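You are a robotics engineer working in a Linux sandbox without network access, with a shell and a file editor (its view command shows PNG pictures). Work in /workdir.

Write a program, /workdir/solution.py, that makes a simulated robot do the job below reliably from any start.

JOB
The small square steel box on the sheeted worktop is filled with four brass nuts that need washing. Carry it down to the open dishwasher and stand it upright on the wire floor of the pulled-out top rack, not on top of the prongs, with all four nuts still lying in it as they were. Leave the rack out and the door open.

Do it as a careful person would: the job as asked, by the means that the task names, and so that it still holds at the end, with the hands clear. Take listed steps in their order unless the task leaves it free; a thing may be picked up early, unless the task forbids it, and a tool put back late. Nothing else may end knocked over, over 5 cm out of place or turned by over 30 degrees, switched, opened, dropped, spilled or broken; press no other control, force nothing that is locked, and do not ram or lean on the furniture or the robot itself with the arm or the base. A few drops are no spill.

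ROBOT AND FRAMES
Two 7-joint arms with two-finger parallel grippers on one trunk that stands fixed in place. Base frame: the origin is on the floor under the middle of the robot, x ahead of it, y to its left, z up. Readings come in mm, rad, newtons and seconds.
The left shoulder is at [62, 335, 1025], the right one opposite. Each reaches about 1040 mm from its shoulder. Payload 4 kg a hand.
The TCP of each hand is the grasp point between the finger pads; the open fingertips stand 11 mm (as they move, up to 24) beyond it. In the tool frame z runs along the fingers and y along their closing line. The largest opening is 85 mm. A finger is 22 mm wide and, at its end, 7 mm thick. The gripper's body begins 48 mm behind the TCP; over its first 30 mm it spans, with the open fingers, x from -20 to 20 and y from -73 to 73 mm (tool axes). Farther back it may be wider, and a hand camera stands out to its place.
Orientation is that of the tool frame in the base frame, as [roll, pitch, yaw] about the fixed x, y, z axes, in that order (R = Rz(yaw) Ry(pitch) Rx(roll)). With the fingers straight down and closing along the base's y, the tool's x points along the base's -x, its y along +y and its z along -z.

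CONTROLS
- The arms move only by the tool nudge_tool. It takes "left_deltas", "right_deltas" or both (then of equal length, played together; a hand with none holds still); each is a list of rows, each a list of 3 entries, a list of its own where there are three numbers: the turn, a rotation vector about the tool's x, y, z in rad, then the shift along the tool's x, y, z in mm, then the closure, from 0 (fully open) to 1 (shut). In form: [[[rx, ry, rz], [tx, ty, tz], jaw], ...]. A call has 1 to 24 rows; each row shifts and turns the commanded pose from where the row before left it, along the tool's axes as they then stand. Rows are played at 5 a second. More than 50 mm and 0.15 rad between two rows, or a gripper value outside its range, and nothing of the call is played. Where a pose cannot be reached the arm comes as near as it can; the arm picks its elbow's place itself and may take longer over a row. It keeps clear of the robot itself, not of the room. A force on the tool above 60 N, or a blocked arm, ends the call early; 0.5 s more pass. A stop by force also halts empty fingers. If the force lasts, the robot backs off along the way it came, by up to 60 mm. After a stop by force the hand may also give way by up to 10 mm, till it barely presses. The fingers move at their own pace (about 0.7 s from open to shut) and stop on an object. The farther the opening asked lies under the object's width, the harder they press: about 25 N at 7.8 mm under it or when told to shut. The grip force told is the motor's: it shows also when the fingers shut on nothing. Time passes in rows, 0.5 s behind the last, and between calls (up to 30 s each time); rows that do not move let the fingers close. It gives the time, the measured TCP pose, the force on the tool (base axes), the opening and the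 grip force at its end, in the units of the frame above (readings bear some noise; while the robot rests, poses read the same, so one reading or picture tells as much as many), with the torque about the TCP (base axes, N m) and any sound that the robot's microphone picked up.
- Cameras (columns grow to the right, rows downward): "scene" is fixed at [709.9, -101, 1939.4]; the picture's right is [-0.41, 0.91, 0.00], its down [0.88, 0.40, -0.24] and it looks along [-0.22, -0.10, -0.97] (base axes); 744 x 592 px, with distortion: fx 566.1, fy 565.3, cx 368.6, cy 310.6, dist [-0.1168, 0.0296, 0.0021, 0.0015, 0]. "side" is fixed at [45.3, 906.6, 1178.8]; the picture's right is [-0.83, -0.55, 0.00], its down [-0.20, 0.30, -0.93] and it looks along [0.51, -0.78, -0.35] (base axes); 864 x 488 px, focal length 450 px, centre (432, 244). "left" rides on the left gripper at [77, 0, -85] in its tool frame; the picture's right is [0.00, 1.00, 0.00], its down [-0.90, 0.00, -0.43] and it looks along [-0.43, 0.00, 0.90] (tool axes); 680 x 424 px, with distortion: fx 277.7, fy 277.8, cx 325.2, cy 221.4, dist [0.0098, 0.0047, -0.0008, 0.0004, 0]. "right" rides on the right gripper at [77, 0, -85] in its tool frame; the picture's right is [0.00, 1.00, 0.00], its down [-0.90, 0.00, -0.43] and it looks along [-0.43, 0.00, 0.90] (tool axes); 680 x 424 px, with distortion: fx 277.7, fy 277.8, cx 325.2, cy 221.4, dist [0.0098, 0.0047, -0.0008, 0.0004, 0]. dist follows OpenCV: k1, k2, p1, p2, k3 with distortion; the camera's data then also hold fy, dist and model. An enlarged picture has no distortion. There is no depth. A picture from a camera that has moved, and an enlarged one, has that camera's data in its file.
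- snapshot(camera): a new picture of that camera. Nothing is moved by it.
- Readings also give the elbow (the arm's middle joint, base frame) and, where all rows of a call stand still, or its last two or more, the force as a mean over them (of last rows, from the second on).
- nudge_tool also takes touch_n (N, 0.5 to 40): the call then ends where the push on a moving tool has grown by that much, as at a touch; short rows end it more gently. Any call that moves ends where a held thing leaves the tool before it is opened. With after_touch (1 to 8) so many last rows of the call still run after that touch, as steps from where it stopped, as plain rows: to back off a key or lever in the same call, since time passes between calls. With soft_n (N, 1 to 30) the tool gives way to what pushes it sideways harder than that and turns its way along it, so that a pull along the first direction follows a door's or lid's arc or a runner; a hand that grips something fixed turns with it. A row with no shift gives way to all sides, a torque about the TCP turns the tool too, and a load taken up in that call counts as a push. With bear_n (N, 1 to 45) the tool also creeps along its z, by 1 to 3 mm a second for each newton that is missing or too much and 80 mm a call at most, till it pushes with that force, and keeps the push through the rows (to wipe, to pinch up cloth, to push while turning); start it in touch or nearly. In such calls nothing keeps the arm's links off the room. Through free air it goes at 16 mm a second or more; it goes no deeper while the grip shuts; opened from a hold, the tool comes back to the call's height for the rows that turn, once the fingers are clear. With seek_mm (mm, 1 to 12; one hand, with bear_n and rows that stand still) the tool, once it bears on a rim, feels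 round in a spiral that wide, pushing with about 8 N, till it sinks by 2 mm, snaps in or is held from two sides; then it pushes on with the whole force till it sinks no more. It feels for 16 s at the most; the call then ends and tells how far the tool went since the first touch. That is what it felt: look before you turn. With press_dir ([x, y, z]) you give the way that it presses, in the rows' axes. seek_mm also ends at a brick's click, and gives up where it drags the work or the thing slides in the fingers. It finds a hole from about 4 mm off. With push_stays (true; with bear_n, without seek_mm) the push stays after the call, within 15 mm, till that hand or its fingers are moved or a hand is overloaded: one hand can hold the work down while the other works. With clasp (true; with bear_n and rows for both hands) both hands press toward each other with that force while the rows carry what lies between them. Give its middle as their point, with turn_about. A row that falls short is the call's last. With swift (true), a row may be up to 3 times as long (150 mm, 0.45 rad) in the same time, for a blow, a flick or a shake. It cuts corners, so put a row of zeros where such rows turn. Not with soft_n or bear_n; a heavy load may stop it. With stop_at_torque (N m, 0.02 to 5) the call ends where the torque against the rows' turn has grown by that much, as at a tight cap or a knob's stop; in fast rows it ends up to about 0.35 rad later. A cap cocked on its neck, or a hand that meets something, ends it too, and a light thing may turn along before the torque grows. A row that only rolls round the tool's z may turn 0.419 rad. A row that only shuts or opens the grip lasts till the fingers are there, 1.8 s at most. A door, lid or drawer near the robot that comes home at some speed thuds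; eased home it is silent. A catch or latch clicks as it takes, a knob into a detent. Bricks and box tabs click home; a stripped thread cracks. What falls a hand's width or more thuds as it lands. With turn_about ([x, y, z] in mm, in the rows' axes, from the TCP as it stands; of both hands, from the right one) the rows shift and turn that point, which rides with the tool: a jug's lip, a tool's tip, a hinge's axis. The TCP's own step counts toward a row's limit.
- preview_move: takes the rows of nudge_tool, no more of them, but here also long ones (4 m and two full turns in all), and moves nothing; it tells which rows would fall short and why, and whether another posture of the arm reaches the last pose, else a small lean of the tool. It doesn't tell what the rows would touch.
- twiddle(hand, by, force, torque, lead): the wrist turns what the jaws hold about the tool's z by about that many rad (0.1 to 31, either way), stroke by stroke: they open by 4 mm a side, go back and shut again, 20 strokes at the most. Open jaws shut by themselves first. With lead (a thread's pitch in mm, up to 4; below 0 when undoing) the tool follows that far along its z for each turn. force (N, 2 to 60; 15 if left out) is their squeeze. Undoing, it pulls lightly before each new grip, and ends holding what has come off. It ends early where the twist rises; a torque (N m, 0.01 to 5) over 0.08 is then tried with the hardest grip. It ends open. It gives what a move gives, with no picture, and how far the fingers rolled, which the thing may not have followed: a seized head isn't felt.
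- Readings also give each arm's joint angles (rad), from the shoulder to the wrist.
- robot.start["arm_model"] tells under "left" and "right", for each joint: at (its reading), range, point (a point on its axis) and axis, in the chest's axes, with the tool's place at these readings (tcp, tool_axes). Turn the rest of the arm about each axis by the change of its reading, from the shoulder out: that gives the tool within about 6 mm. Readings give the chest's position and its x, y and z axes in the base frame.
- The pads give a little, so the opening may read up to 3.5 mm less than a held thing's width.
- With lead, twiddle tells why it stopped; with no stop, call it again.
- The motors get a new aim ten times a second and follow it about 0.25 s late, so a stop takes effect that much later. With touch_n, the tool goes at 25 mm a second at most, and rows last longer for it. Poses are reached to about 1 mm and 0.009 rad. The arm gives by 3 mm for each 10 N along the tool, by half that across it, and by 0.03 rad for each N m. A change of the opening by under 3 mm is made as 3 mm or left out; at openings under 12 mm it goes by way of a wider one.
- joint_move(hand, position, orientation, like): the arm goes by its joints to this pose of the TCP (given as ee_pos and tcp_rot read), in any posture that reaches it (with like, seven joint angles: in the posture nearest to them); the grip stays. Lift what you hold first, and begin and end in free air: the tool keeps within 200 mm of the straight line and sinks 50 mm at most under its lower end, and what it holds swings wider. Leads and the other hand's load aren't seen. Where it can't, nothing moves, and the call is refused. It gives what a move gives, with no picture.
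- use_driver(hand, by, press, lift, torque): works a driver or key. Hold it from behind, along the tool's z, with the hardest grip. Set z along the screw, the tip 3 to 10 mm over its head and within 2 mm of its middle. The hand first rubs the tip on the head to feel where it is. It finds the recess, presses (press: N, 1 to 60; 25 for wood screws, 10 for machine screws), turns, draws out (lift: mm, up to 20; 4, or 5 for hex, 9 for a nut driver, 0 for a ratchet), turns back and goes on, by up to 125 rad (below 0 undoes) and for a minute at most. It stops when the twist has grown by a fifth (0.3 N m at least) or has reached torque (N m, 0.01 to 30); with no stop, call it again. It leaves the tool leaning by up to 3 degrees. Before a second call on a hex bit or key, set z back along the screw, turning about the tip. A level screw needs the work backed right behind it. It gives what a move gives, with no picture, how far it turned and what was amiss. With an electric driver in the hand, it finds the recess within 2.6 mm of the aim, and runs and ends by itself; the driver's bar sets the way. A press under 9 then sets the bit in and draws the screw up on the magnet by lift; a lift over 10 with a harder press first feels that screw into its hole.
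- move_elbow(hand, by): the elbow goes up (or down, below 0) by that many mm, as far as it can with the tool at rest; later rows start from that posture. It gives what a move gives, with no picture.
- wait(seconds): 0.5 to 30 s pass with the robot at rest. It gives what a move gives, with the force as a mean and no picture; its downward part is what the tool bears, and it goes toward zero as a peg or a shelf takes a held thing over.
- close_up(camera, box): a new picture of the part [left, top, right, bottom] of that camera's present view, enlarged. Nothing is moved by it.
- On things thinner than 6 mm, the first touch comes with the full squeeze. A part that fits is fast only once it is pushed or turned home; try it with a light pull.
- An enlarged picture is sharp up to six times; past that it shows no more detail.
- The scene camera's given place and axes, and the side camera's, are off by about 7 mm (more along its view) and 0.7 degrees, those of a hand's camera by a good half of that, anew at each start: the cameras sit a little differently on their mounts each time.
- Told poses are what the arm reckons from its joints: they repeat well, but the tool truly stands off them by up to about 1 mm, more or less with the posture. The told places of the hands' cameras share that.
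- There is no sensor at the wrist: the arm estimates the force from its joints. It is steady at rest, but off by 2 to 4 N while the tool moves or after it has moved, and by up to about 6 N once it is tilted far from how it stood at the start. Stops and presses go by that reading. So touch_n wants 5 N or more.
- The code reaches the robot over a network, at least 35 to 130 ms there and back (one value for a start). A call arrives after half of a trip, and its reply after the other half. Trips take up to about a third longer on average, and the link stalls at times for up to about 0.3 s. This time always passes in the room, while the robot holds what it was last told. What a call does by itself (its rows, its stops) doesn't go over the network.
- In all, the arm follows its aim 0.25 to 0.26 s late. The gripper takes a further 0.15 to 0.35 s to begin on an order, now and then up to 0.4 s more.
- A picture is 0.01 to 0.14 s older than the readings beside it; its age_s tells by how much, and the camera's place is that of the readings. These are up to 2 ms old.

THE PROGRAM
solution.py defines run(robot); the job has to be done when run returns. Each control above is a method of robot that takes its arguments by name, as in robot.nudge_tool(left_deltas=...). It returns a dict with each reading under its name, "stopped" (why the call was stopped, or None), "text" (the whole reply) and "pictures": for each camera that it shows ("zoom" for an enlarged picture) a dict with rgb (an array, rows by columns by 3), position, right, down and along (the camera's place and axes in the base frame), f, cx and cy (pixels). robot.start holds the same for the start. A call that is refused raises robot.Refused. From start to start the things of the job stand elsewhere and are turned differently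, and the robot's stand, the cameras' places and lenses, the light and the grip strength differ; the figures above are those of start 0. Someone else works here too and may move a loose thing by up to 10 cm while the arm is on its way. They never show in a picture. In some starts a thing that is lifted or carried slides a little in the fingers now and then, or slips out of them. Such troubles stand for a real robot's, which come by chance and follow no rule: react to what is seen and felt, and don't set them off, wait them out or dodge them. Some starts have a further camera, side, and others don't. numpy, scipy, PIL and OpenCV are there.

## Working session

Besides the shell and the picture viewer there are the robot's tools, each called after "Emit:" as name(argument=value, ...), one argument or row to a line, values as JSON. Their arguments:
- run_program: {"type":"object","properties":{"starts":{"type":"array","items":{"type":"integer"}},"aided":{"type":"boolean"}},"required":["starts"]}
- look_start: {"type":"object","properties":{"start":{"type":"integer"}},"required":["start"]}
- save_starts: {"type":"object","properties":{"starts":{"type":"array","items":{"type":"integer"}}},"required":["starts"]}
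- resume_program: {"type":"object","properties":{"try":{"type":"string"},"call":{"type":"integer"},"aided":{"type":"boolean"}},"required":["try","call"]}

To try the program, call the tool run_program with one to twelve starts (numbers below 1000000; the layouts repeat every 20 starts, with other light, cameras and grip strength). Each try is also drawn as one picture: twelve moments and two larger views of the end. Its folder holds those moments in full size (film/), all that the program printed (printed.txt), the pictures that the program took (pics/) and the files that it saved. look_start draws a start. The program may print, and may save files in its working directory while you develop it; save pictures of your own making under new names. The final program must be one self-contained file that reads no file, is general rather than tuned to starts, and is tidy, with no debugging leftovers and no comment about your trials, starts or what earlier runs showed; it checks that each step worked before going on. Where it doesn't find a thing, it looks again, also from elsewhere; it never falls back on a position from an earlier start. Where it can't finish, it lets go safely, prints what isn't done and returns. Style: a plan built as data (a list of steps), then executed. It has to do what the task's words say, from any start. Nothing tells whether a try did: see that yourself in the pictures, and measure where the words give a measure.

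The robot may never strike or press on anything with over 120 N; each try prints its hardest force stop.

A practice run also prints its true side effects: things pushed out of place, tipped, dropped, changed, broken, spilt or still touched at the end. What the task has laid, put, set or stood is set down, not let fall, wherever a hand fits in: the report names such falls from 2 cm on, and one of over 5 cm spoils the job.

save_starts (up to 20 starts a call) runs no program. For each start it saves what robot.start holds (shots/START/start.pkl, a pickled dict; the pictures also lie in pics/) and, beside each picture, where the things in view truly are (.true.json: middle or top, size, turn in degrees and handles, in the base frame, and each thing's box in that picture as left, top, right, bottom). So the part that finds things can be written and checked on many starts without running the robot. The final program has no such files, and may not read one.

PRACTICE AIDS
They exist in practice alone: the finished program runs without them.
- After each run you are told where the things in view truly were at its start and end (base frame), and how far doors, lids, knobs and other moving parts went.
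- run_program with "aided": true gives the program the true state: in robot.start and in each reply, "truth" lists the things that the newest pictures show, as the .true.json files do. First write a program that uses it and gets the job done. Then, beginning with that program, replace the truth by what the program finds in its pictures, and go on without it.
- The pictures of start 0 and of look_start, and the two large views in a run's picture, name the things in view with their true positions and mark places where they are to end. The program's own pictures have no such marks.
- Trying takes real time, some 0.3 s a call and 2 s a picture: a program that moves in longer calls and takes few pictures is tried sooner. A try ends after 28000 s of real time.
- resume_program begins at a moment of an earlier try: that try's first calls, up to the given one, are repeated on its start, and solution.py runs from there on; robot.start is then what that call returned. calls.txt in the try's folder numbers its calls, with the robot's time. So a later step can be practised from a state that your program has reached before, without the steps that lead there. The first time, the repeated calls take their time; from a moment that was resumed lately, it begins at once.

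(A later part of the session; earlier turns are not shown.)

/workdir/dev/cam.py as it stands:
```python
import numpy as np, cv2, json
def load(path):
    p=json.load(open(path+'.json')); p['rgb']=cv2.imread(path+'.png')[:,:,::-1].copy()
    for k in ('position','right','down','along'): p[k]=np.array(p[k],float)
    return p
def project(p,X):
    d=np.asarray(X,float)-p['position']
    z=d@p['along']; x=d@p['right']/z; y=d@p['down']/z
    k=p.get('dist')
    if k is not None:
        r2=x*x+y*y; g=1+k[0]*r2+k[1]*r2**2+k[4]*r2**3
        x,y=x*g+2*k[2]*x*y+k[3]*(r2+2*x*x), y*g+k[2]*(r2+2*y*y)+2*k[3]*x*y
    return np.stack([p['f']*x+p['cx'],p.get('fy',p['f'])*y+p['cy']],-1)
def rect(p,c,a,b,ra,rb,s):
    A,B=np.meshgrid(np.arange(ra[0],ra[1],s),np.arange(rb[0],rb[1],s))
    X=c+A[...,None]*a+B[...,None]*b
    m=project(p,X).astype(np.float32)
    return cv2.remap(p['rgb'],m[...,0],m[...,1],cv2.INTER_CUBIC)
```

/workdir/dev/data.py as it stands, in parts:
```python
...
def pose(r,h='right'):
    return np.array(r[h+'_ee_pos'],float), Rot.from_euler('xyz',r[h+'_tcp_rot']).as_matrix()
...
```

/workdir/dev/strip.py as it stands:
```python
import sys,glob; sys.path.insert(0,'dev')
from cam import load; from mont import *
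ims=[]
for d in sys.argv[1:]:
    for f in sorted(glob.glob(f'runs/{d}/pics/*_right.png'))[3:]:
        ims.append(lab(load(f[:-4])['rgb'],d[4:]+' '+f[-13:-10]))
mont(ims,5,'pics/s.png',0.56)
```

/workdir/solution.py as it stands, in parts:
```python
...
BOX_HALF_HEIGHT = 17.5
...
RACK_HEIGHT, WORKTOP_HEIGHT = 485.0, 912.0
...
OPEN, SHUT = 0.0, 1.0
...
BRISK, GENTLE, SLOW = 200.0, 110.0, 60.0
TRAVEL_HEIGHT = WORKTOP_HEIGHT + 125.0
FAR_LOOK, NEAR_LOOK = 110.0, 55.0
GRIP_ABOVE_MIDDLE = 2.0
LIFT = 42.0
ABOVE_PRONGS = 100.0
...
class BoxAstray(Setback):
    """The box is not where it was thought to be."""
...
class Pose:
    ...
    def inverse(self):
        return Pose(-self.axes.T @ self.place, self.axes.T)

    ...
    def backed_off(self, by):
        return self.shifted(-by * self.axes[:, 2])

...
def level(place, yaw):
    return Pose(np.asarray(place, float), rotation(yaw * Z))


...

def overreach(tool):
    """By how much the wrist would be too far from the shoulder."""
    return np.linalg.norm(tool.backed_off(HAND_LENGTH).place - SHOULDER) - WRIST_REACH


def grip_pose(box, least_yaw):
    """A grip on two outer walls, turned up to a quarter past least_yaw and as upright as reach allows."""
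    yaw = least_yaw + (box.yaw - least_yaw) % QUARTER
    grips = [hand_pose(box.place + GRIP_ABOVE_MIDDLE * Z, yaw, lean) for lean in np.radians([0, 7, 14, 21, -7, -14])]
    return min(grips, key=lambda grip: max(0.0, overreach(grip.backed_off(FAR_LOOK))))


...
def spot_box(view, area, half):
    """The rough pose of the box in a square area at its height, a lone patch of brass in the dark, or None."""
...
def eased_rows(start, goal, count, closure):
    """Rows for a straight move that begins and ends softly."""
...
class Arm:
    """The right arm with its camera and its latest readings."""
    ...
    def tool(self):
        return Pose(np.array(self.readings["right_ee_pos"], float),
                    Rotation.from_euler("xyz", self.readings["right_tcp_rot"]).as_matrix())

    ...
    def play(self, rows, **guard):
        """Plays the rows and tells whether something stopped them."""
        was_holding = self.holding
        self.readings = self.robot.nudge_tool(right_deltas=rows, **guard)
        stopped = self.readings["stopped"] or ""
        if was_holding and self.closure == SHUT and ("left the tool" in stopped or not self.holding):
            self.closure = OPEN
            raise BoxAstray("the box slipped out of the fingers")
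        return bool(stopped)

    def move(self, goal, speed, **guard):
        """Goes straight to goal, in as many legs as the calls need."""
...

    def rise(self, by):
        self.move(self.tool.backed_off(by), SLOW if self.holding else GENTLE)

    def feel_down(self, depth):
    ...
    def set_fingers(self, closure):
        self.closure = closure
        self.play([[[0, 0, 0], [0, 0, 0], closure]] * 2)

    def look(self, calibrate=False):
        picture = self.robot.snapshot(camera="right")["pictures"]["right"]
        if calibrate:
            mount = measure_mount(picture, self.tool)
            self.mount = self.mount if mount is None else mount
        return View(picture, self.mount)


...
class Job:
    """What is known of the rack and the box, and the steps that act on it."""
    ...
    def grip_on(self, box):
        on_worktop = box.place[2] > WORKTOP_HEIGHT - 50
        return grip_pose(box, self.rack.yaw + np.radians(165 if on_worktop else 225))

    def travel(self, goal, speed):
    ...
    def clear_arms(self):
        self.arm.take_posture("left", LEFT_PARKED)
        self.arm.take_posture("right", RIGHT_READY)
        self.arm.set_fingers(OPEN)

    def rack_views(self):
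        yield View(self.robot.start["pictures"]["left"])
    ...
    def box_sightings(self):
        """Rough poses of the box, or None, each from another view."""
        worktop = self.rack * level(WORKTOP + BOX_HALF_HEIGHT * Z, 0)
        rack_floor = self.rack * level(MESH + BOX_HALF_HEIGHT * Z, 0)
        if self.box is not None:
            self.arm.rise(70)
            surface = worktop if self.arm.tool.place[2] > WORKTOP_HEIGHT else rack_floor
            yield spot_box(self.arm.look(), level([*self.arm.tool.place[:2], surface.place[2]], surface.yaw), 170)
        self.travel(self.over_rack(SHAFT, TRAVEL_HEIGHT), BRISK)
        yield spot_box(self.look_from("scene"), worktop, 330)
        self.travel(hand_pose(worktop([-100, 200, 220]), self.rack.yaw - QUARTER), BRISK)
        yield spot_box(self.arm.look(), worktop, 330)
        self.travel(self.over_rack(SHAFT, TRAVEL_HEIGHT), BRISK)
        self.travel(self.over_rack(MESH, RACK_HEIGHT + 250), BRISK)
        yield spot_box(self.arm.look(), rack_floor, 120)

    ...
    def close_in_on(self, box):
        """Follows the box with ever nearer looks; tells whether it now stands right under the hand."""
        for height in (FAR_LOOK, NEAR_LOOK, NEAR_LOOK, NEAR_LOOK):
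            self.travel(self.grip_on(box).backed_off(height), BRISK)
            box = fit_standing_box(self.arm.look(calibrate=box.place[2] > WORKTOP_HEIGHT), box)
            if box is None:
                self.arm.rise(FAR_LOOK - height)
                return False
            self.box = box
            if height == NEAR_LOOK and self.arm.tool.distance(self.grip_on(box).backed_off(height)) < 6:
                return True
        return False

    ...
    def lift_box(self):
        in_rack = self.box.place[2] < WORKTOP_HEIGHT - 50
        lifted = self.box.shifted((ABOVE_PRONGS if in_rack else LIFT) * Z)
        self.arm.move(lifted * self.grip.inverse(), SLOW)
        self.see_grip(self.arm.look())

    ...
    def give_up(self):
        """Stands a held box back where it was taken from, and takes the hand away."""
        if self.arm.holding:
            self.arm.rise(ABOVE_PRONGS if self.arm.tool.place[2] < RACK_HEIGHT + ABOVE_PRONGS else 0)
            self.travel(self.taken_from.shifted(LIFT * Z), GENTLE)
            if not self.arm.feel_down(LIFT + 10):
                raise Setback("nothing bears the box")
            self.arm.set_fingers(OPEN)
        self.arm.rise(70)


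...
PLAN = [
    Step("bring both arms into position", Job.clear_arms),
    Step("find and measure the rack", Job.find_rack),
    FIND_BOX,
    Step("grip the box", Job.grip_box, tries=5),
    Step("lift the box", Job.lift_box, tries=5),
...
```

View /workdir/pics/m.png

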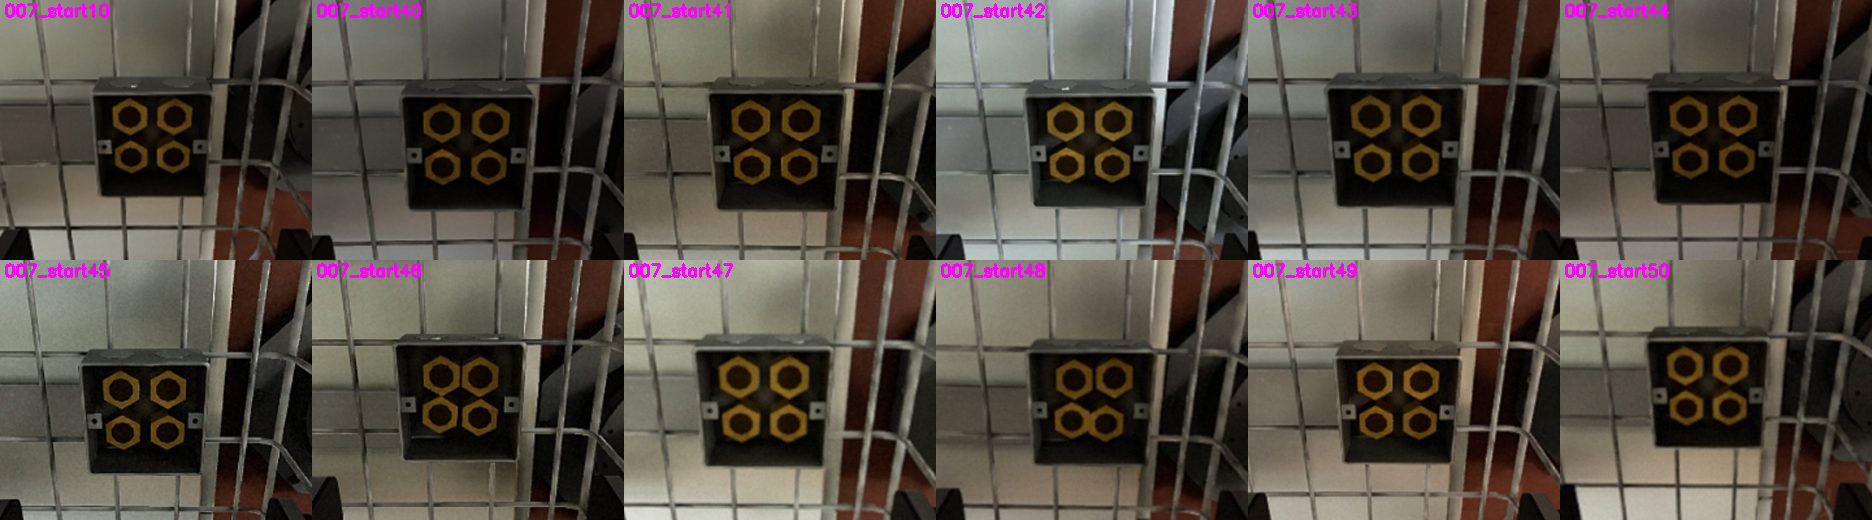

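View /workdir/pics/s.png

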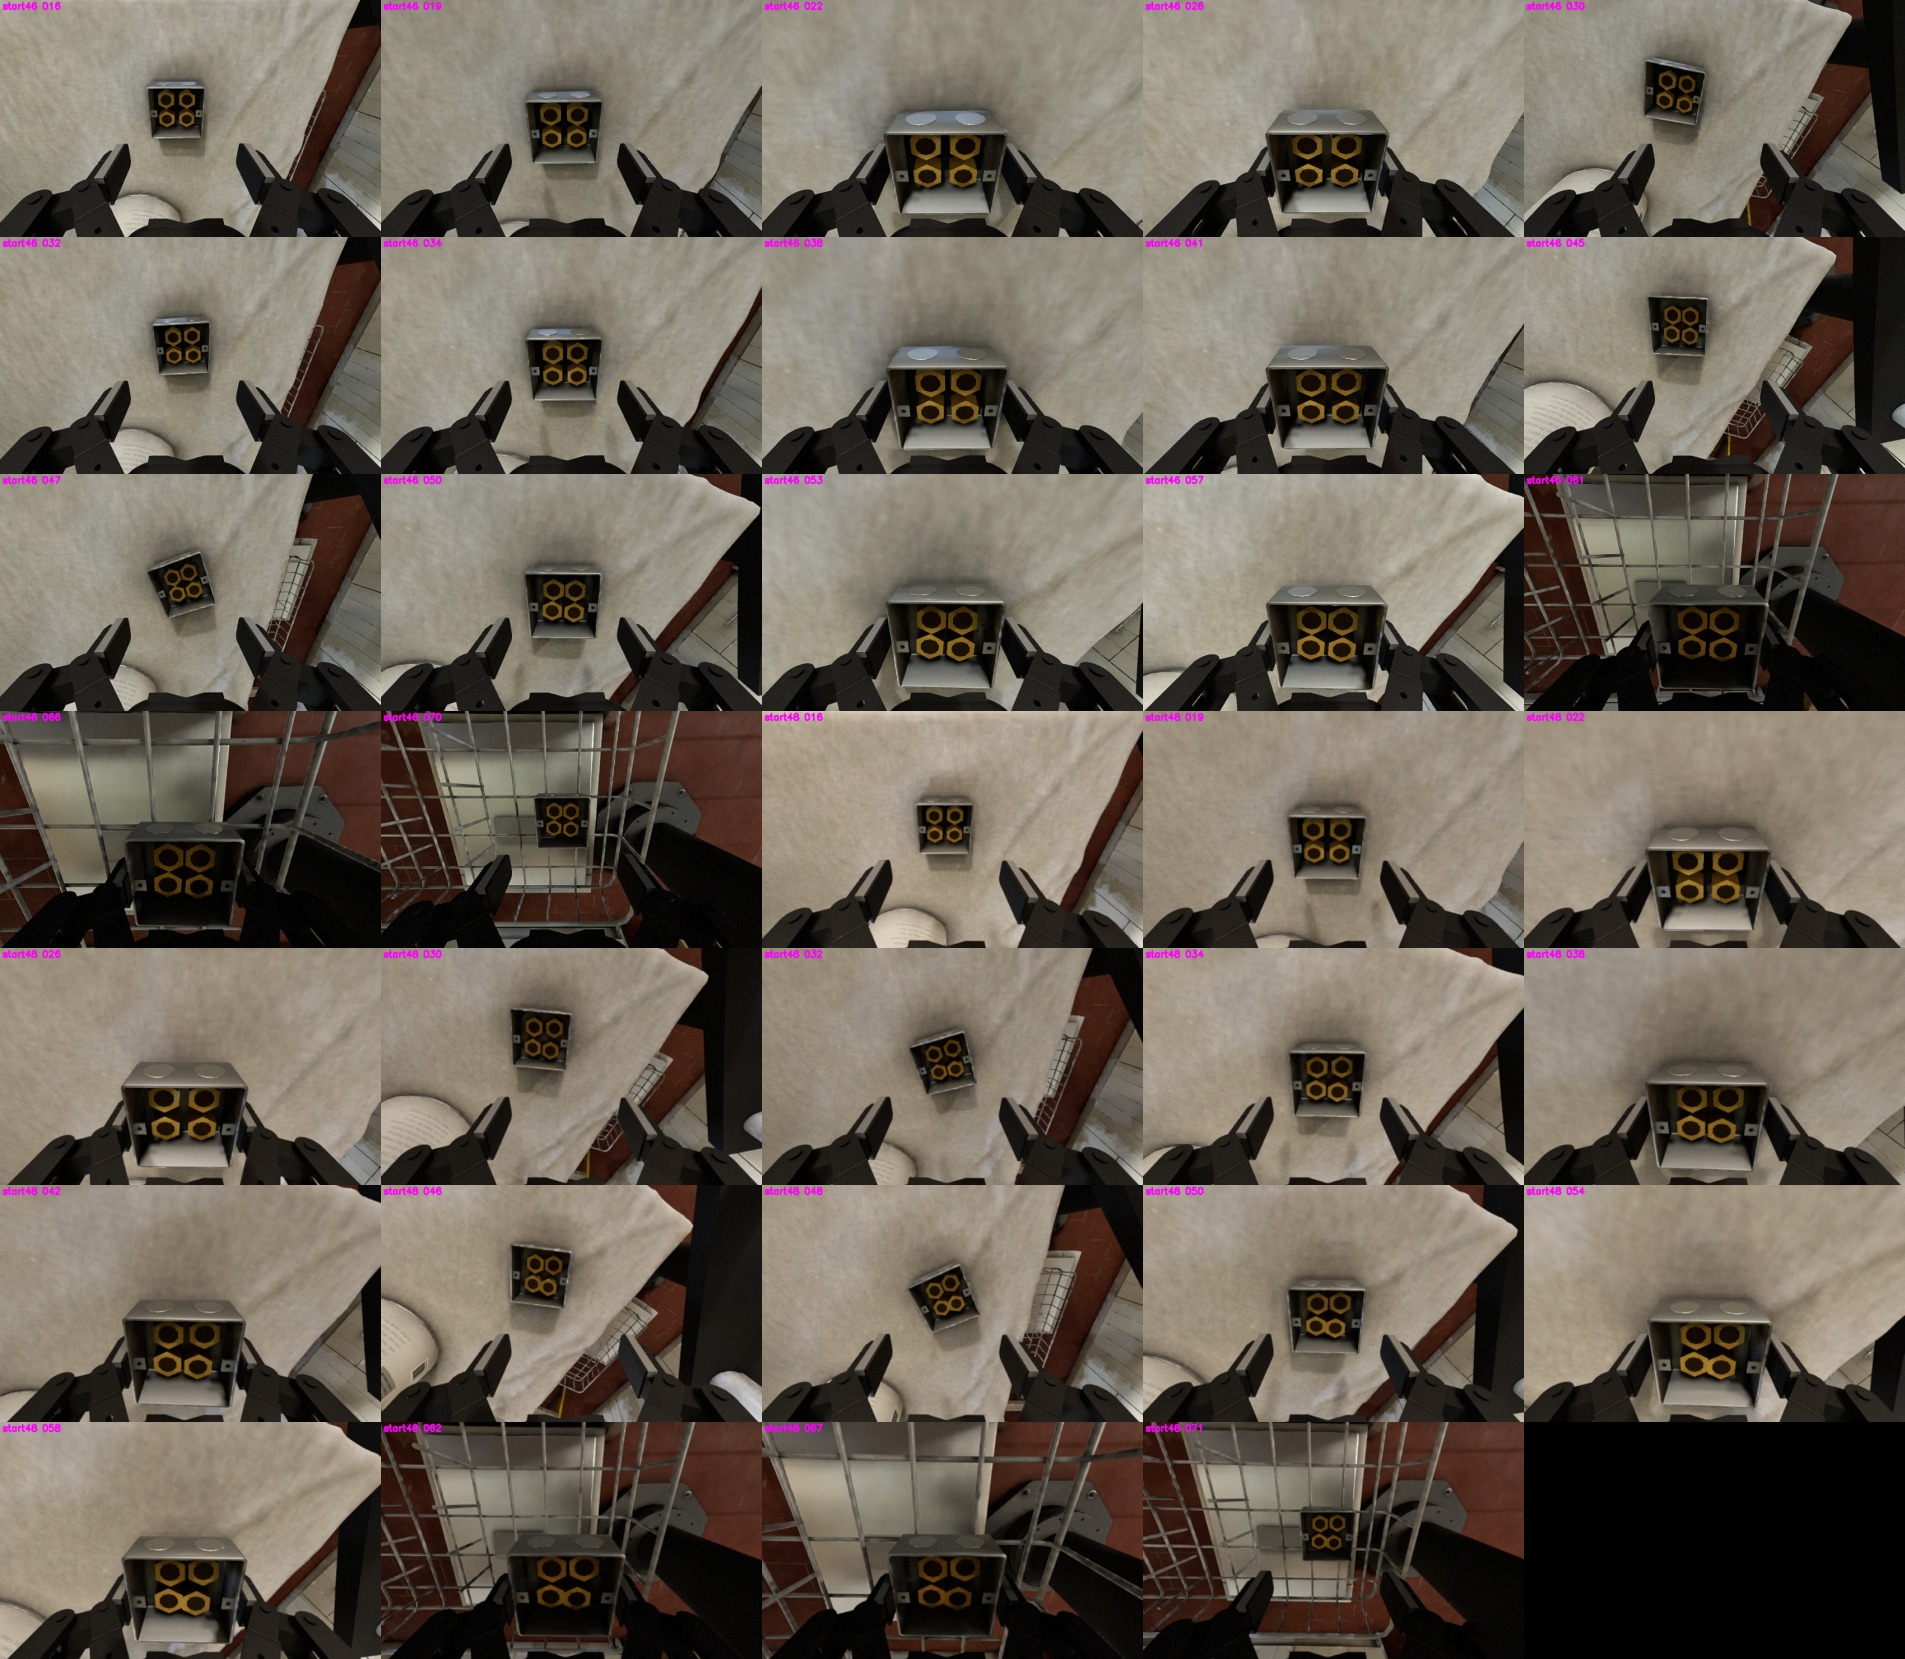

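```bash
cd /workdir && python - <<'E'
import json
for t in json.load(open('shots/0/pics/000_left.true.json'))['things']: print(t)
s=open('solution.py').read()
def rep(a,b):
    global s
    assert s.count(a)==1,a
    s=s.replace(a,b)
rep('''        was_holding = self.holding
        self.readings = self.robot.nudge_tool(right_deltas=rows, **guard)
        stopped = self.readings["stopped"] or ""
        if was_holding and self.closure == SHUT and ("left the tool" in stopped or not self.holding):
            self.closure = OPEN
            raise BoxAstray("the box slipped out of the fingers")
        return bool(stopped)
''','''        was_holding = self.holding
        self.readings = self.robot.nudge_tool(right_deltas=rows, **guard)
        if was_holding and not self.holding:
            self.closure = OPEN
            raise BoxAstray("the box slipped out of the fingers")
        return bool(self.readings["stopped"])
''')
rep('''    def rise(self, by):
        self.move(self.tool.backed_off(by), SLOW if self.holding else GENTLE)
''','''    def rise_clear(self):
        """Draws the hand back till it is clear of what stands on the worktop or in the rack."""
        missing = floor_under(self.tool) + CLEARANCE - self.tool.place[2]
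        if missing > 5:
            self.move(self.tool.backed_off(missing), SLOW)
''')
rep('''TRAVEL_HEIGHT = WORKTOP_HEIGHT + 125.0
''','''CLEARANCE = 125.0
TRAVEL_HEIGHT = WORKTOP_HEIGHT + CLEARANCE
''')
rep('''def overreach(tool):''','''def on_worktop(pose):
    return pose.place[2] > WORKTOP_HEIGHT - 50


def floor_under(pose):
    return WORKTOP_HEIGHT if on_worktop(pose) else RACK_HEIGHT


def overreach(tool):''')
rep('''        on_worktop = box.place[2] > WORKTOP_HEIGHT - 50
        return grip_pose(box, self.rack.yaw + np.radians(165 if on_worktop else 225))
''','''        """On the worktop the camera points along its edge, in the rack toward the tub."""
        return grip_pose(box, self.rack.yaw + np.radians(165 if on_worktop(box) else 225))
''')
rep('''            self.arm.rise(70)
            surface = worktop if self.arm.tool.place[2] > WORKTOP_HEIGHT else rack_floor
            yield spot_box(self.arm.look(), level([*self.arm.tool.place[:2], surface.place[2]], surface.yaw), 170)
''','''            self.arm.rise_clear()
            under_hand = [*self.arm.tool.place[:2], floor_under(self.arm.tool) + BOX_HALF_HEIGHT]
            yield spot_box(self.arm.look(), level(under_hand, self.rack.yaw), 170)
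''')
rep("calibrate=box.place[2] > WORKTOP_HEIGHT","calibrate=on_worktop(box)")
rep("self.arm.rise(FAR_LOOK - height)","self.arm.rise_clear()")
rep('''        in_rack = self.box.place[2] < WORKTOP_HEIGHT - 50
        lifted = self.box.shifted((ABOVE_PRONGS if in_rack else LIFT) * Z)
''','''        lifted = self.box.shifted((LIFT if on_worktop(self.box) else ABOVE_PRONGS) * Z)
''')
rep('''            self.arm.rise(ABOVE_PRONGS if self.arm.tool.place[2] < RACK_HEIGHT + ABOVE_PRONGS else 0)
''','''            self.arm.rise_clear()
''')
rep('''            self.arm.set_fingers(OPEN)
        self.arm.rise(70)
''','''            self.arm.set_fingers(OPEN)
        self.arm.rise_clear()
''')
open('solution.py','w').write(s)
E
cp solution.py dev/final.py
cat > dev/force.py <<'E'


_run = run
def run(robot):
    global WRIST_REACH, spot_box
    import builtins
    mode = int(round(robot.start["left_ee_pos"][0] * 10))
    key = {3412: 'lean'}.get(mode, None)
    import os
    print('mode', mode)
    MODES = __MODES__
    def wrap(i, n, exc):
        real = PLAN[i].action; state = {'n': n}
        def act(job):
            real(job)
            if state['n'] > 0:
                state['n'] -= 1; raise exc('forced')
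        PLAN[i].action = act
    for m in MODES:
        if m == 'lean':
            WRIST_REACH = 590.0
        if m == 'regrip':
            wrap(8, 1, BoxAstray)
        if m == 'giveup':
            wrap(6, 9, Setback)
        if m == 'noscene':
            real_look = Job.look_from
            def blank(self, camera):
                v = real_look(self, camera); v.brass *= 0; return v
            Job.look_from = blank
        if m == 'offset':
            real_s = Job.box_sightings
            def shifted(self):
                for k, p in enumerate(real_s(self)):
                    yield p.shifted(np.array([-75., -75., 0])) if (p is not None and k == 0 and self.box is None) else p
            Job.box_sightings = shifted
    real_see = Job.see_grip
    def see(self, view):
        g = self.grip; real_see(self, view)
        up = self.grip.axes[:, 2]
        print('grip', np.round(self.grip.place, 1), 'lean', round(np.degrees(np.arctan2(-up[0], -up[2])), 1), 'FAILED' if g is self.grip else '', self.arm.readings['right_ee_pos'], self.arm.readings['right_contact_force'])
    Job.see_grip = see
    _run(robot)
E
cat > dev/mk.sh <<'E'
#!/bin/bash
cd /workdir; cat dev/final.py > solution.py; sed "s/__MODES__/$1/" dev/force.py >> solution.py; python -c "import solution"
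E
chmod +x dev/mk.sh; dev/mk.sh "['lean','regrip','noscene']"
```

```text
{'name': 'steel back box', 'centre': [668.0, -286.0, 929.0], 'size': [70.0, 70.0, 35.0], 'yaw': -45.0, 'tilt': 0, 'foot_top_z': [912.0, 947.0], 'box': [32, 315, 105, 363]}
{'name': 'top dishwasher rack floor', 'top': [626.0, 201.0, 485.0], 'size': [487.0, 446.0], 'yaw': -135.0}
{'name': 'dehumidifier fan dial', 'centre': [410.0, -650.0, 811.0], 'handles': [[410.0, -650.0, 819.0]], 'moves': 'turns', 'axis': [0.0, 0.0, -1.0], 'pivot': [410.0, -650.0, 800.0], 'now': 0.0, 'shut_open': [0.0, 90.0]}
{'name': 'dehumidifier power switch', 'centre': [474.0, -573.0, 803.0], 'handles': [[475.0, -573.0, 806.0]], 'moves': 'turns', 'axis': [-0.71, -0.71, 0.0], 'pivot': [474.0, -573.0, 800.0], 'now': -12.0, 'shut_open': [-12.0, 12.0]}
```

Emit:
run_program(
  starts=[19,3,10],
  aided=true,
)

```text
start 19: the program ran to its end; ended at 112 s after 56 calls; force stops 0; side effects: none; picture: runs/008_start19/film.png
truly, at the start (base frame, mm): steel back box middle [683.0, -230.0, 929.0], turned -45.0 degrees; top dishwasher rack floor top [662.0, 236.0, 485.0], turned -135.0 degrees; dehumidifier fan dial middle [446.0, -615.0, 811.0], turned to 0.0 degrees (shut 0.0, open 90.0); dehumidifier power switch middle [510.0, -538.0, 803.0], turned to -12.0 degrees (shut -12.0, open 12.0)
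truly, at the end (base frame, mm): steel back box middle [478.0, 192.0, 502.0], turned 45.0 degrees; top dishwasher rack floor top [662.0, 236.0, 485.0], turned -135.0 degrees
truly, parts that move: dehumidifier fan dial turns from 0 (shut) to 90 (open) degrees: 0 at the start, 0 to 0 on the way, 0 at the end; dehumidifier power switch turns from -12 (shut) to 12 (open) degrees: -12 at the start, -12 to -12 on the way, -12 at the end; top dishwasher rack slides from 0 (shut) to 410 (open) mm: 410 at the start, 410 to 410 on the way, 410 at the end; paint tin handle turns from -100 (shut) to 100 (open) degrees: -0 at the start, -0 to -0 on the way, -0 at the end; dishwasher door turns from 0 (shut) to 88 (open) degrees: 88 at the start, 88 to 88 on the way, 88 at the end
mode 3338
grip [ 0.9 -0.5  2.9] lean 21.2  [682.5, -230.5, 974.6] [-0.8, -0.5, -2.1]
grip [ 1.3 -0.2  3.1] lean 21.0  [476.7, 189.7, 605.9] [0.0, -0.5, -1.5]
grip [ 1.3 -0.2  3.5] lean 20.7  [480.9, 191.6, 506.6] [-1.3, -0.5, -1.0]
Setback in the step to check that the box stands level: forced.
grip [-0.8 -0.3  3.3] lean 6.5  [481.3, 190.9, 605.5] [-0.5, 0.5, -2.1]
grip [-0.9 -0.4  2.9] lean 6.5  [480.5, 189.8, 605.4] [-0.8, 0.2, -1.1]
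grip [-0.9 -0.2  3. ] lean 6.6  [480.0, 190.8, 506.0] [-0.2, -0.2, 0.3]
The box stands in the rack, with 4 of 4 nuts seen lying in it.

start 3: the program ran to its end; ended at 77 s after 31 calls; force stops 0; side effects: none; picture: runs/008_start3/film.png
truly, at the start (base frame, mm): steel back box middle [665.0, -212.0, 929.0], turned -45.0 degrees; top dishwasher rack floor top [626.0, 272.0, 485.0], turned -135.0 degrees; dehumidifier fan dial middle [410.0, -580.0, 811.0], turned to 0.0 degrees (shut 0.0, open 90.0); dehumidifier power switch middle [474.0, -502.0, 803.0], turned to -12.0 degrees (shut -12.0, open 12.0)
truly, at the end (base frame, mm): steel back box middle [665.0, -212.0, 929.0], turned -45.0 degrees; top dishwasher rack floor top [626.0, 272.0, 485.0], turned -135.0 degrees; top dishwasher rack middle [626.0, 272.0, 494.0], slid to 410.0 (shut 0.0, open 410.0)
truly, parts that move: dehumidifier fan dial turns from 0 (shut) to 90 (open) degrees: 0 at the start, 0 to 0 on the way, 0 at the end; dehumidifier power switch turns from -12 (shut) to 12 (open) degrees: -12 at the start, -12 to -12 on the way, -12 at the end; top dishwasher rack slides from 0 (shut) to 410 (open) mm: 410 at the start, 410 to 410 on the way, 410 at the end; paint tin handle turns from -100 (shut) to 100 (open) degrees: -0 at the start, -0 to -0 on the way, -0 at the end
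mode 3508
Setback in the step to find the box: the box was not found standing upright.
Setback in the step to find the box: the box was not found standing upright.
Not done: find the box; grip the box; lift the box; carry the box down over the rack; stand the box on the rack's floor; let go of the box; check that the box stands level; take the hand away.

start 10: the program ran to its end; ended at 131 s after 64 calls; force stops 0; side effects: back box is still touched; picture: runs/008_start10/film.png
truly, at the start (base frame, mm): steel back box middle [513.0, -201.0, 929.0], turned -45.0 degrees; top dishwasher rack floor top [520.0, 236.0, 485.0], turned -135.0 degrees; brass cap nut middle [493.0, -201.0, 923.0], turned -45.0 degrees; brass cap nut middle [513.0, -182.0, 923.0], turned -45.0 degrees; brass cap nut middle [513.0, -221.0, 923.0], turned -45.0 degrees; brass cap nut middle [533.0, -201.0, 923.0], turned -45.0 degrees; paint tin handle middle [757.0, -70.0, 1081.0], turned to -0.0 degrees (shut -100.0, open 100.0); paint tin middle [757.0, -70.0, 984.0], turned -37.0 degrees
truly, at the end (base frame, mm): steel back box middle [342.0, 183.0, 562.0], turned 46.0 degrees; top dishwasher rack floor top [520.0, 236.0, 485.0], turned -135.0 degrees; brass cap nut middle [347.0, 167.0, 555.0], turned 46.0 degrees; brass cap nut middle [325.0, 187.0, 555.0], turned 45.0 degrees; brass cap nut middle [341.0, 202.0, 555.0], turned 46.0 degrees; brass cap nut middle [362.0, 182.0, 555.0], turned 45.0 degrees; top dishwasher rack middle [520.0, 236.0, 494.0], slid to 409.8 (shut 0.0, open 410.0)
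truly, parts that move: paint tin handle turns from -100 (shut) to 100 (open) degrees: -0 at the start, -0 to -0 on the way, -0 at the end; top dishwasher rack slides from 0 (shut) to 410 (open) mm: 410 at the start, 409.8 to 410 on the way, 409.8 at the end; dehumidifier power switch turns from -12 (shut) to 12 (open) degrees: -12 at the start, -12 to -12 on the way, -12 at the end; dishwasher door turns from 0 (shut) to 88 (open) degrees: 88 at the start, 88 to 88 on the way, 88 at the end
mode 3990
grip [ 0.1 -0.2  2.8] lean 0.1  [511.9, -202.5, 973.8] [-0.8, -0.8, -3.0]
grip [ 0.3  0.6 19.4] lean 1.1  [336.1, 189.3, 604.9] [-0.5, -1.0, -0.2]
grip [-0.   0.4 19.4] lean 0.5  [336.9, 192.8, 522.5] [0.1, -1.3, 2.0]
Setback in the step to check that the box stands level: forced.
Setback in the step to lift the box: the box slipped out of the fingers.
grip [-0.8 -0.2  2.6] lean 5.0 FAILED [333.5, 187.3, 605.6] [-0.3, -1.4, -2.8]
grip [-0.8 -0.2  2.6] lean 5.0 FAILED [336.7, 189.8, 604.8] [-1.4, -1.8, -1.1]
Setback in the step to stand the box on the rack's floor: the hand did not arrive.
Setback in the step to stand the box on the rack's floor: the hand did not arrive.
Setback in the step to stand the box on the rack's floor: the hand did not arrive.
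Not done: stand the box on the rack's floor; let go of the box; check that the box stands level; take the hand away.
Could not clear away: the hand did not arrive.
```

```bash
cd /workdir && python dev/strip.py 008_start3 008_start10; tail -32 runs/008_start10/calls.txt
```

```text
33 89.0 s nudge_tool
34 89.2 s snapshot
35 89.7 s snapshot
36 90.7 s nudge_tool
37 90.9 s snapshot
38 92.4 s nudge_tool
39 92.5 s snapshot
40 94.2 s nudge_tool
41 97.1 s nudge_tool
42 97.2 s snapshot
43 99.8 s nudge_tool
44 102.2 s nudge_tool
45 104.2 s nudge_tool
46 104.3 s snapshot
47 105.4 s nudge_tool
48 105.5 s snapshot
49 107.0 s nudge_tool
50 107.1 s snapshot
51 108.8 s nudge_tool
52 111.8 s nudge_tool
53 111.9 s snapshot
54 114.4 s nudge_tool
55 117.4 s nudge_tool
56 117.6 s snapshot
57 119.2 s nudge_tool
58 119.3 s snapshot
59 121.5 s nudge_tool
60 123.4 s nudge_tool
61 125.6 s nudge_tool
62 126.7 s nudge_tool
63 128.5 s nudge_tool
64 130.9 s nudge_tool
```

View /workdir/pics/s.png

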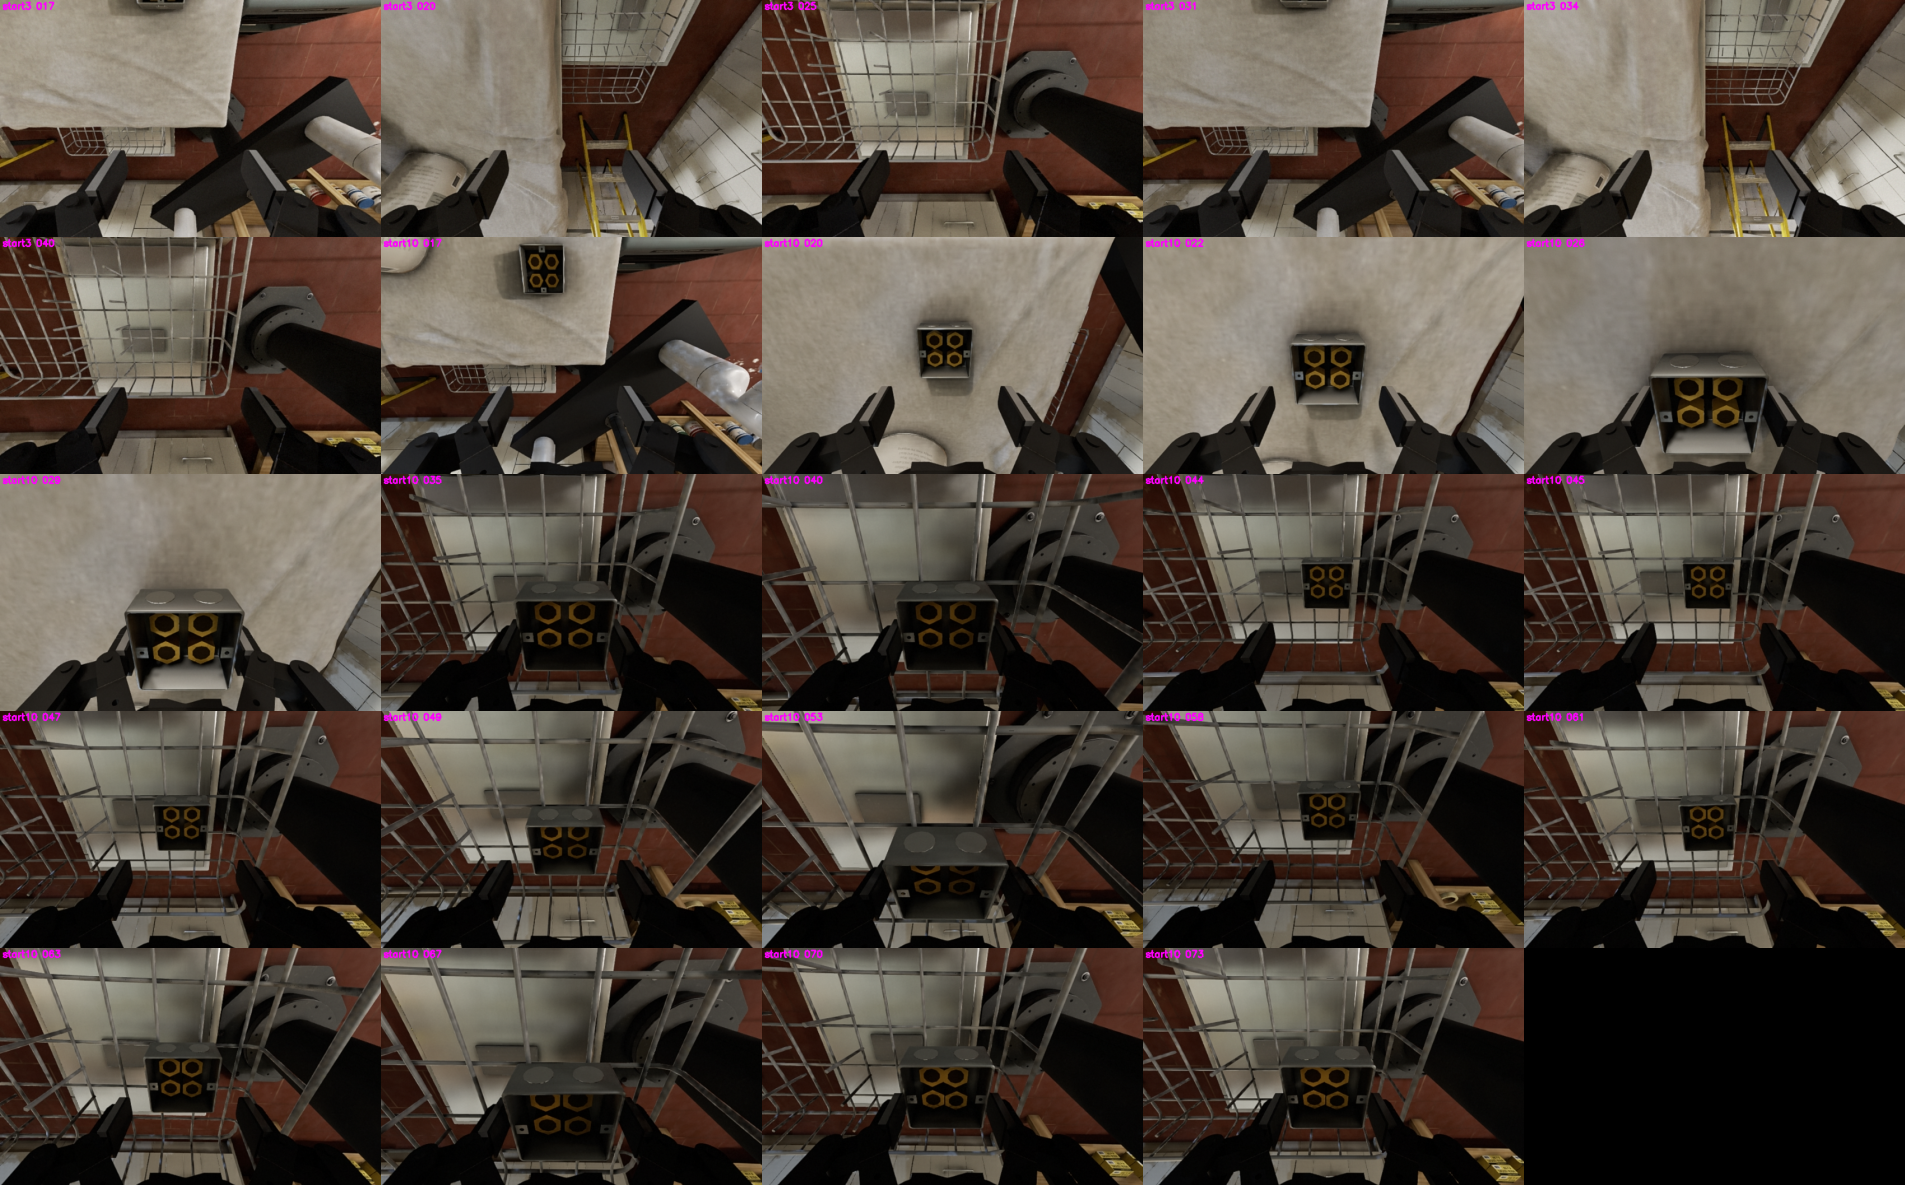

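View /workdir/runs/008_start10/film.png

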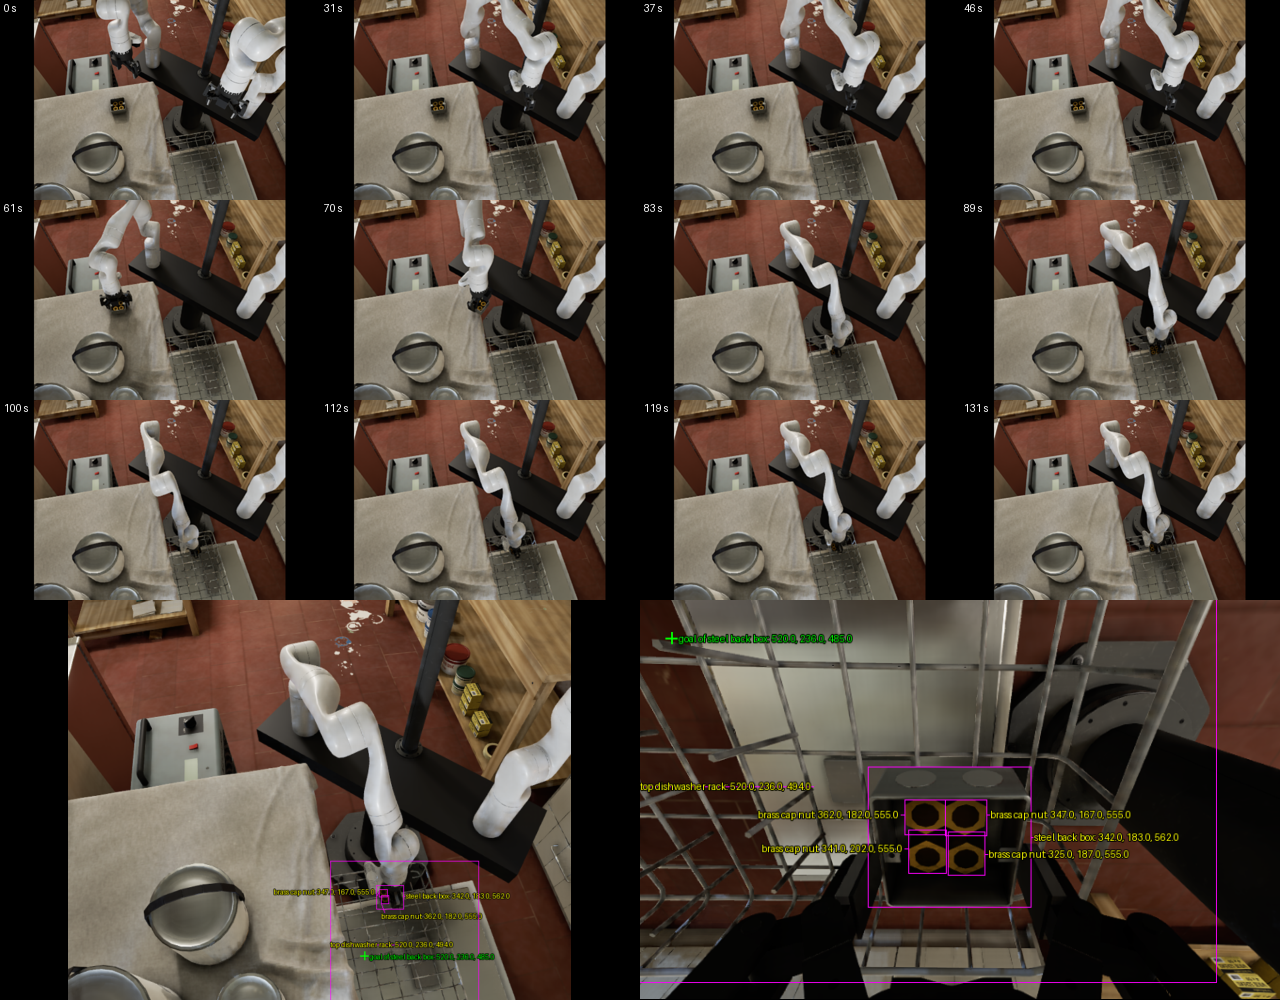

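```bash
cd /workdir && cat dev/final.py > solution.py && cat >> solution.py <<'E'


def run(robot):
    arm = Arm(robot); arm.closure = SHUT
    r = robot.start
    print({k: r[k] for k in r if k.startswith('right')})
    r = robot.wait(seconds=0.5); arm.readings = r
    print(r['text'][:900])
    t = arm.tool
    s = robot.snapshot(camera='right')
    for th in s['truth']:
        if 'steel' in th['name']: print(th, t.inverse()(th['centre']))
    goal = t.shifted(-60 * Z)
    rows = eased_rows(t, goal, 8, SHUT)
    print(robot.preview_move(right_deltas=rows))
    r = robot.nudge_tool(right_deltas=rows); print(r['text'][:1500])
E
```

```text
(no output)
```

Emit:
resume_program(
  try="008_start10",
  call=59,
  aided=true,
)

```text
start 10: the program ran to its end; ended at 125 s after 4 calls; force stops 0; side effects: back box is still touched; picture: runs/009_start10/film.png
truly, at the start (base frame, mm): steel back box middle [513.0, -201.0, 929.0], turned -45.0 degrees; top dishwasher rack floor top [520.0, 236.0, 485.0], turned -135.0 degrees; brass cap nut middle [493.0, -201.0, 923.0], turned -45.0 degrees; brass cap nut middle [513.0, -182.0, 923.0], turned -45.0 degrees; brass cap nut middle [513.0, -221.0, 923.0], turned -45.0 degrees; brass cap nut middle [533.0, -201.0, 923.0], turned -45.0 degrees; paint tin handle middle [757.0, -70.0, 1081.0], turned to -0.0 degrees (shut -100.0, open 100.0); paint tin middle [757.0, -70.0, 984.0], turned -37.0 degrees
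truly, at the end (base frame, mm): steel back box middle [338.0, 188.0, 512.0], turned 45.0 degrees; top dishwasher rack floor top [520.0, 236.0, 485.0], turned -135.0 degrees; brass cap nut middle [342.0, 172.0, 506.0], turned 45.0 degrees; brass cap nut middle [321.0, 191.0, 505.0], turned 45.0 degrees; brass cap nut middle [357.0, 186.0, 506.0], turned 45.0 degrees; brass cap nut middle [337.0, 206.0, 505.0], turned 46.0 degrees; top dishwasher rack middle [520.0, 236.0, 494.0], slid to 409.9 (shut 0.0, open 410.0)
truly, parts that move: paint tin handle turns from -100 (shut) to 100 (open) degrees: -0 at the start, -0 to -0 on the way, -0 at the end; top dishwasher rack slides from 0 (shut) to 410 (open) mm: 410 at the start, 409.9 to 410 on the way, 409.9 at the end; dehumidifier power switch turns from -12 (shut) to 12 (open) degrees: -12 at the start, -12 to -12 on the way, -12 at the end; dishwasher door turns from 0 (shut) to 88 (open) degrees: 88 at the start, 88 to 88 on the way, 88 at the end
ht_ee_pos: [337.7, 187.8, 604.3]
right_tcp_rot: [3.138, 0.087, -0.78]
right_contact_force: [-1.8, -0.6, -0.9]
right_mean force: [-1.77, -0.64, -0.88]
right_moment: [0.04, -0.4, 0.01]
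right_opening: 69.9
right_gripper_force: 37.7
right_joint angles: [0.908, 1.248, -0.239, 1.278, 0.243, 0.625, -1.96]
right_elbow: [309.8, -19.0, 1159.9]
chest position: [-0.1, -0.1, 1024.8]
chest axes: [[1.0, 0.0, 0.0], [0.0, 1.0, 0.0], [0.0, 0.0, 1.0]]
{'name': 'steel back box', 'centre': [338.0, 187.0, 572.0], 'size': [70.0, 70.0, 35.0], 'yaw': 45.0, 'tilt': 2, 'foot_top_z': [553.0, 591.0]} [ 3.57951946  0.24238333 32.1114978 ]
{'stopped': None, 'text': 'every row is in reach', 'every row is in reach': '', 'truth': [{'name': 'steel back box', 'centre': [338.0, 187.0, 572.0], 'size': [70.0, 70.0, 35.0], 'yaw': 45.0, 'tilt': 2, 'foot_top_z': [553.0, 591.0]}, {'name': 'top dishwasher rack floor', 'top': [520.0, 236.0, 485.0], 'size': [487.0, 446.0], 'yaw': -135.0}, {'name': 'brass cap nut', 'centre': [342.0, 172.0, 566.0], 'size': [21.0, 24.0, 14.0], 'yaw': 45.0, 'tilt': 2, 'foot_top_z': [559.0, 574.0]}, {'name': 'brass cap nut', 'centre': [321.0, 191.0, 565.0], 'size': [21.0, 24.0, 14.0], 'yaw': 45.0, 'tilt': 2, 'foot_top_z': [558.0, 573.0]}, {'name': 'brass cap nut', 'centre': [358.0, 186.0, 566.0], 'size': [21.0, 24.0, 14.0], 'yaw': 45.0, 'tilt': 2, 'foot_top_z': [559.0, 574.0]}, {'name': 'brass cap nut', 'centre': [338.0, 205.0, 565.0], 'size': [21.0, 24.0, 14.0], 'yaw': 46.0, 'tilt': 2, 'foot_top_z': [557.0, 573.0]}, {'name': 'top dishwasher rack', 'centre': [520.0, 236.0, 494.0], 'handles': [[358.0, 398.0, 558.0]], 'moves': 'slides', 'axis': [-0.71, 0.71, 0.0], 'now': 409.9, 'shut_open': [0.0, 410.0]}], 'pictures': {}}
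time_s: 125.2
left_ee_pos: [300.0, 599.9, 1149.9]
left_tcp_rot: [-3.136, 0.0, -1.572]
left_contact_force: [-0.1, -0.4, 0.7]
left_moment: [0.07, 0.03, -0.14]
left_opening: 85.3
left_gripper_force: 0.1
left_joint angles: [-0.953, 0.113, -0.117, 1.407, 0.009, 1.62, 2.409]
left_elbow: [83.1, 371.9, 1443.1]
right_ee_pos: [337.3, 187.7, 544.2]
right_tcp_rot: [-3.138, 0.085, -0.779]
right_contact_force: [0.7, -1.1, 0.7]
right_moment: [-0.1, 0.03, 0.02]
right_opening: 69.9
right_gripper_force: 37.1
right_joint angles: [0.927, 1.367, -0.213, 1.22, 0.239, 0.553, -1.951]
right_elbow: [312.0, -4.2, 1111.9]
right joints allow a turn about the tool's z of: [1.92, -5.585]
chest position: [-0.1, -0.1, 1024.8]
chest axes: [[1.0, 0.0, 0.0], [0.0, 1.0, 0.0], [0.0, 0.0, 1.0]]
```

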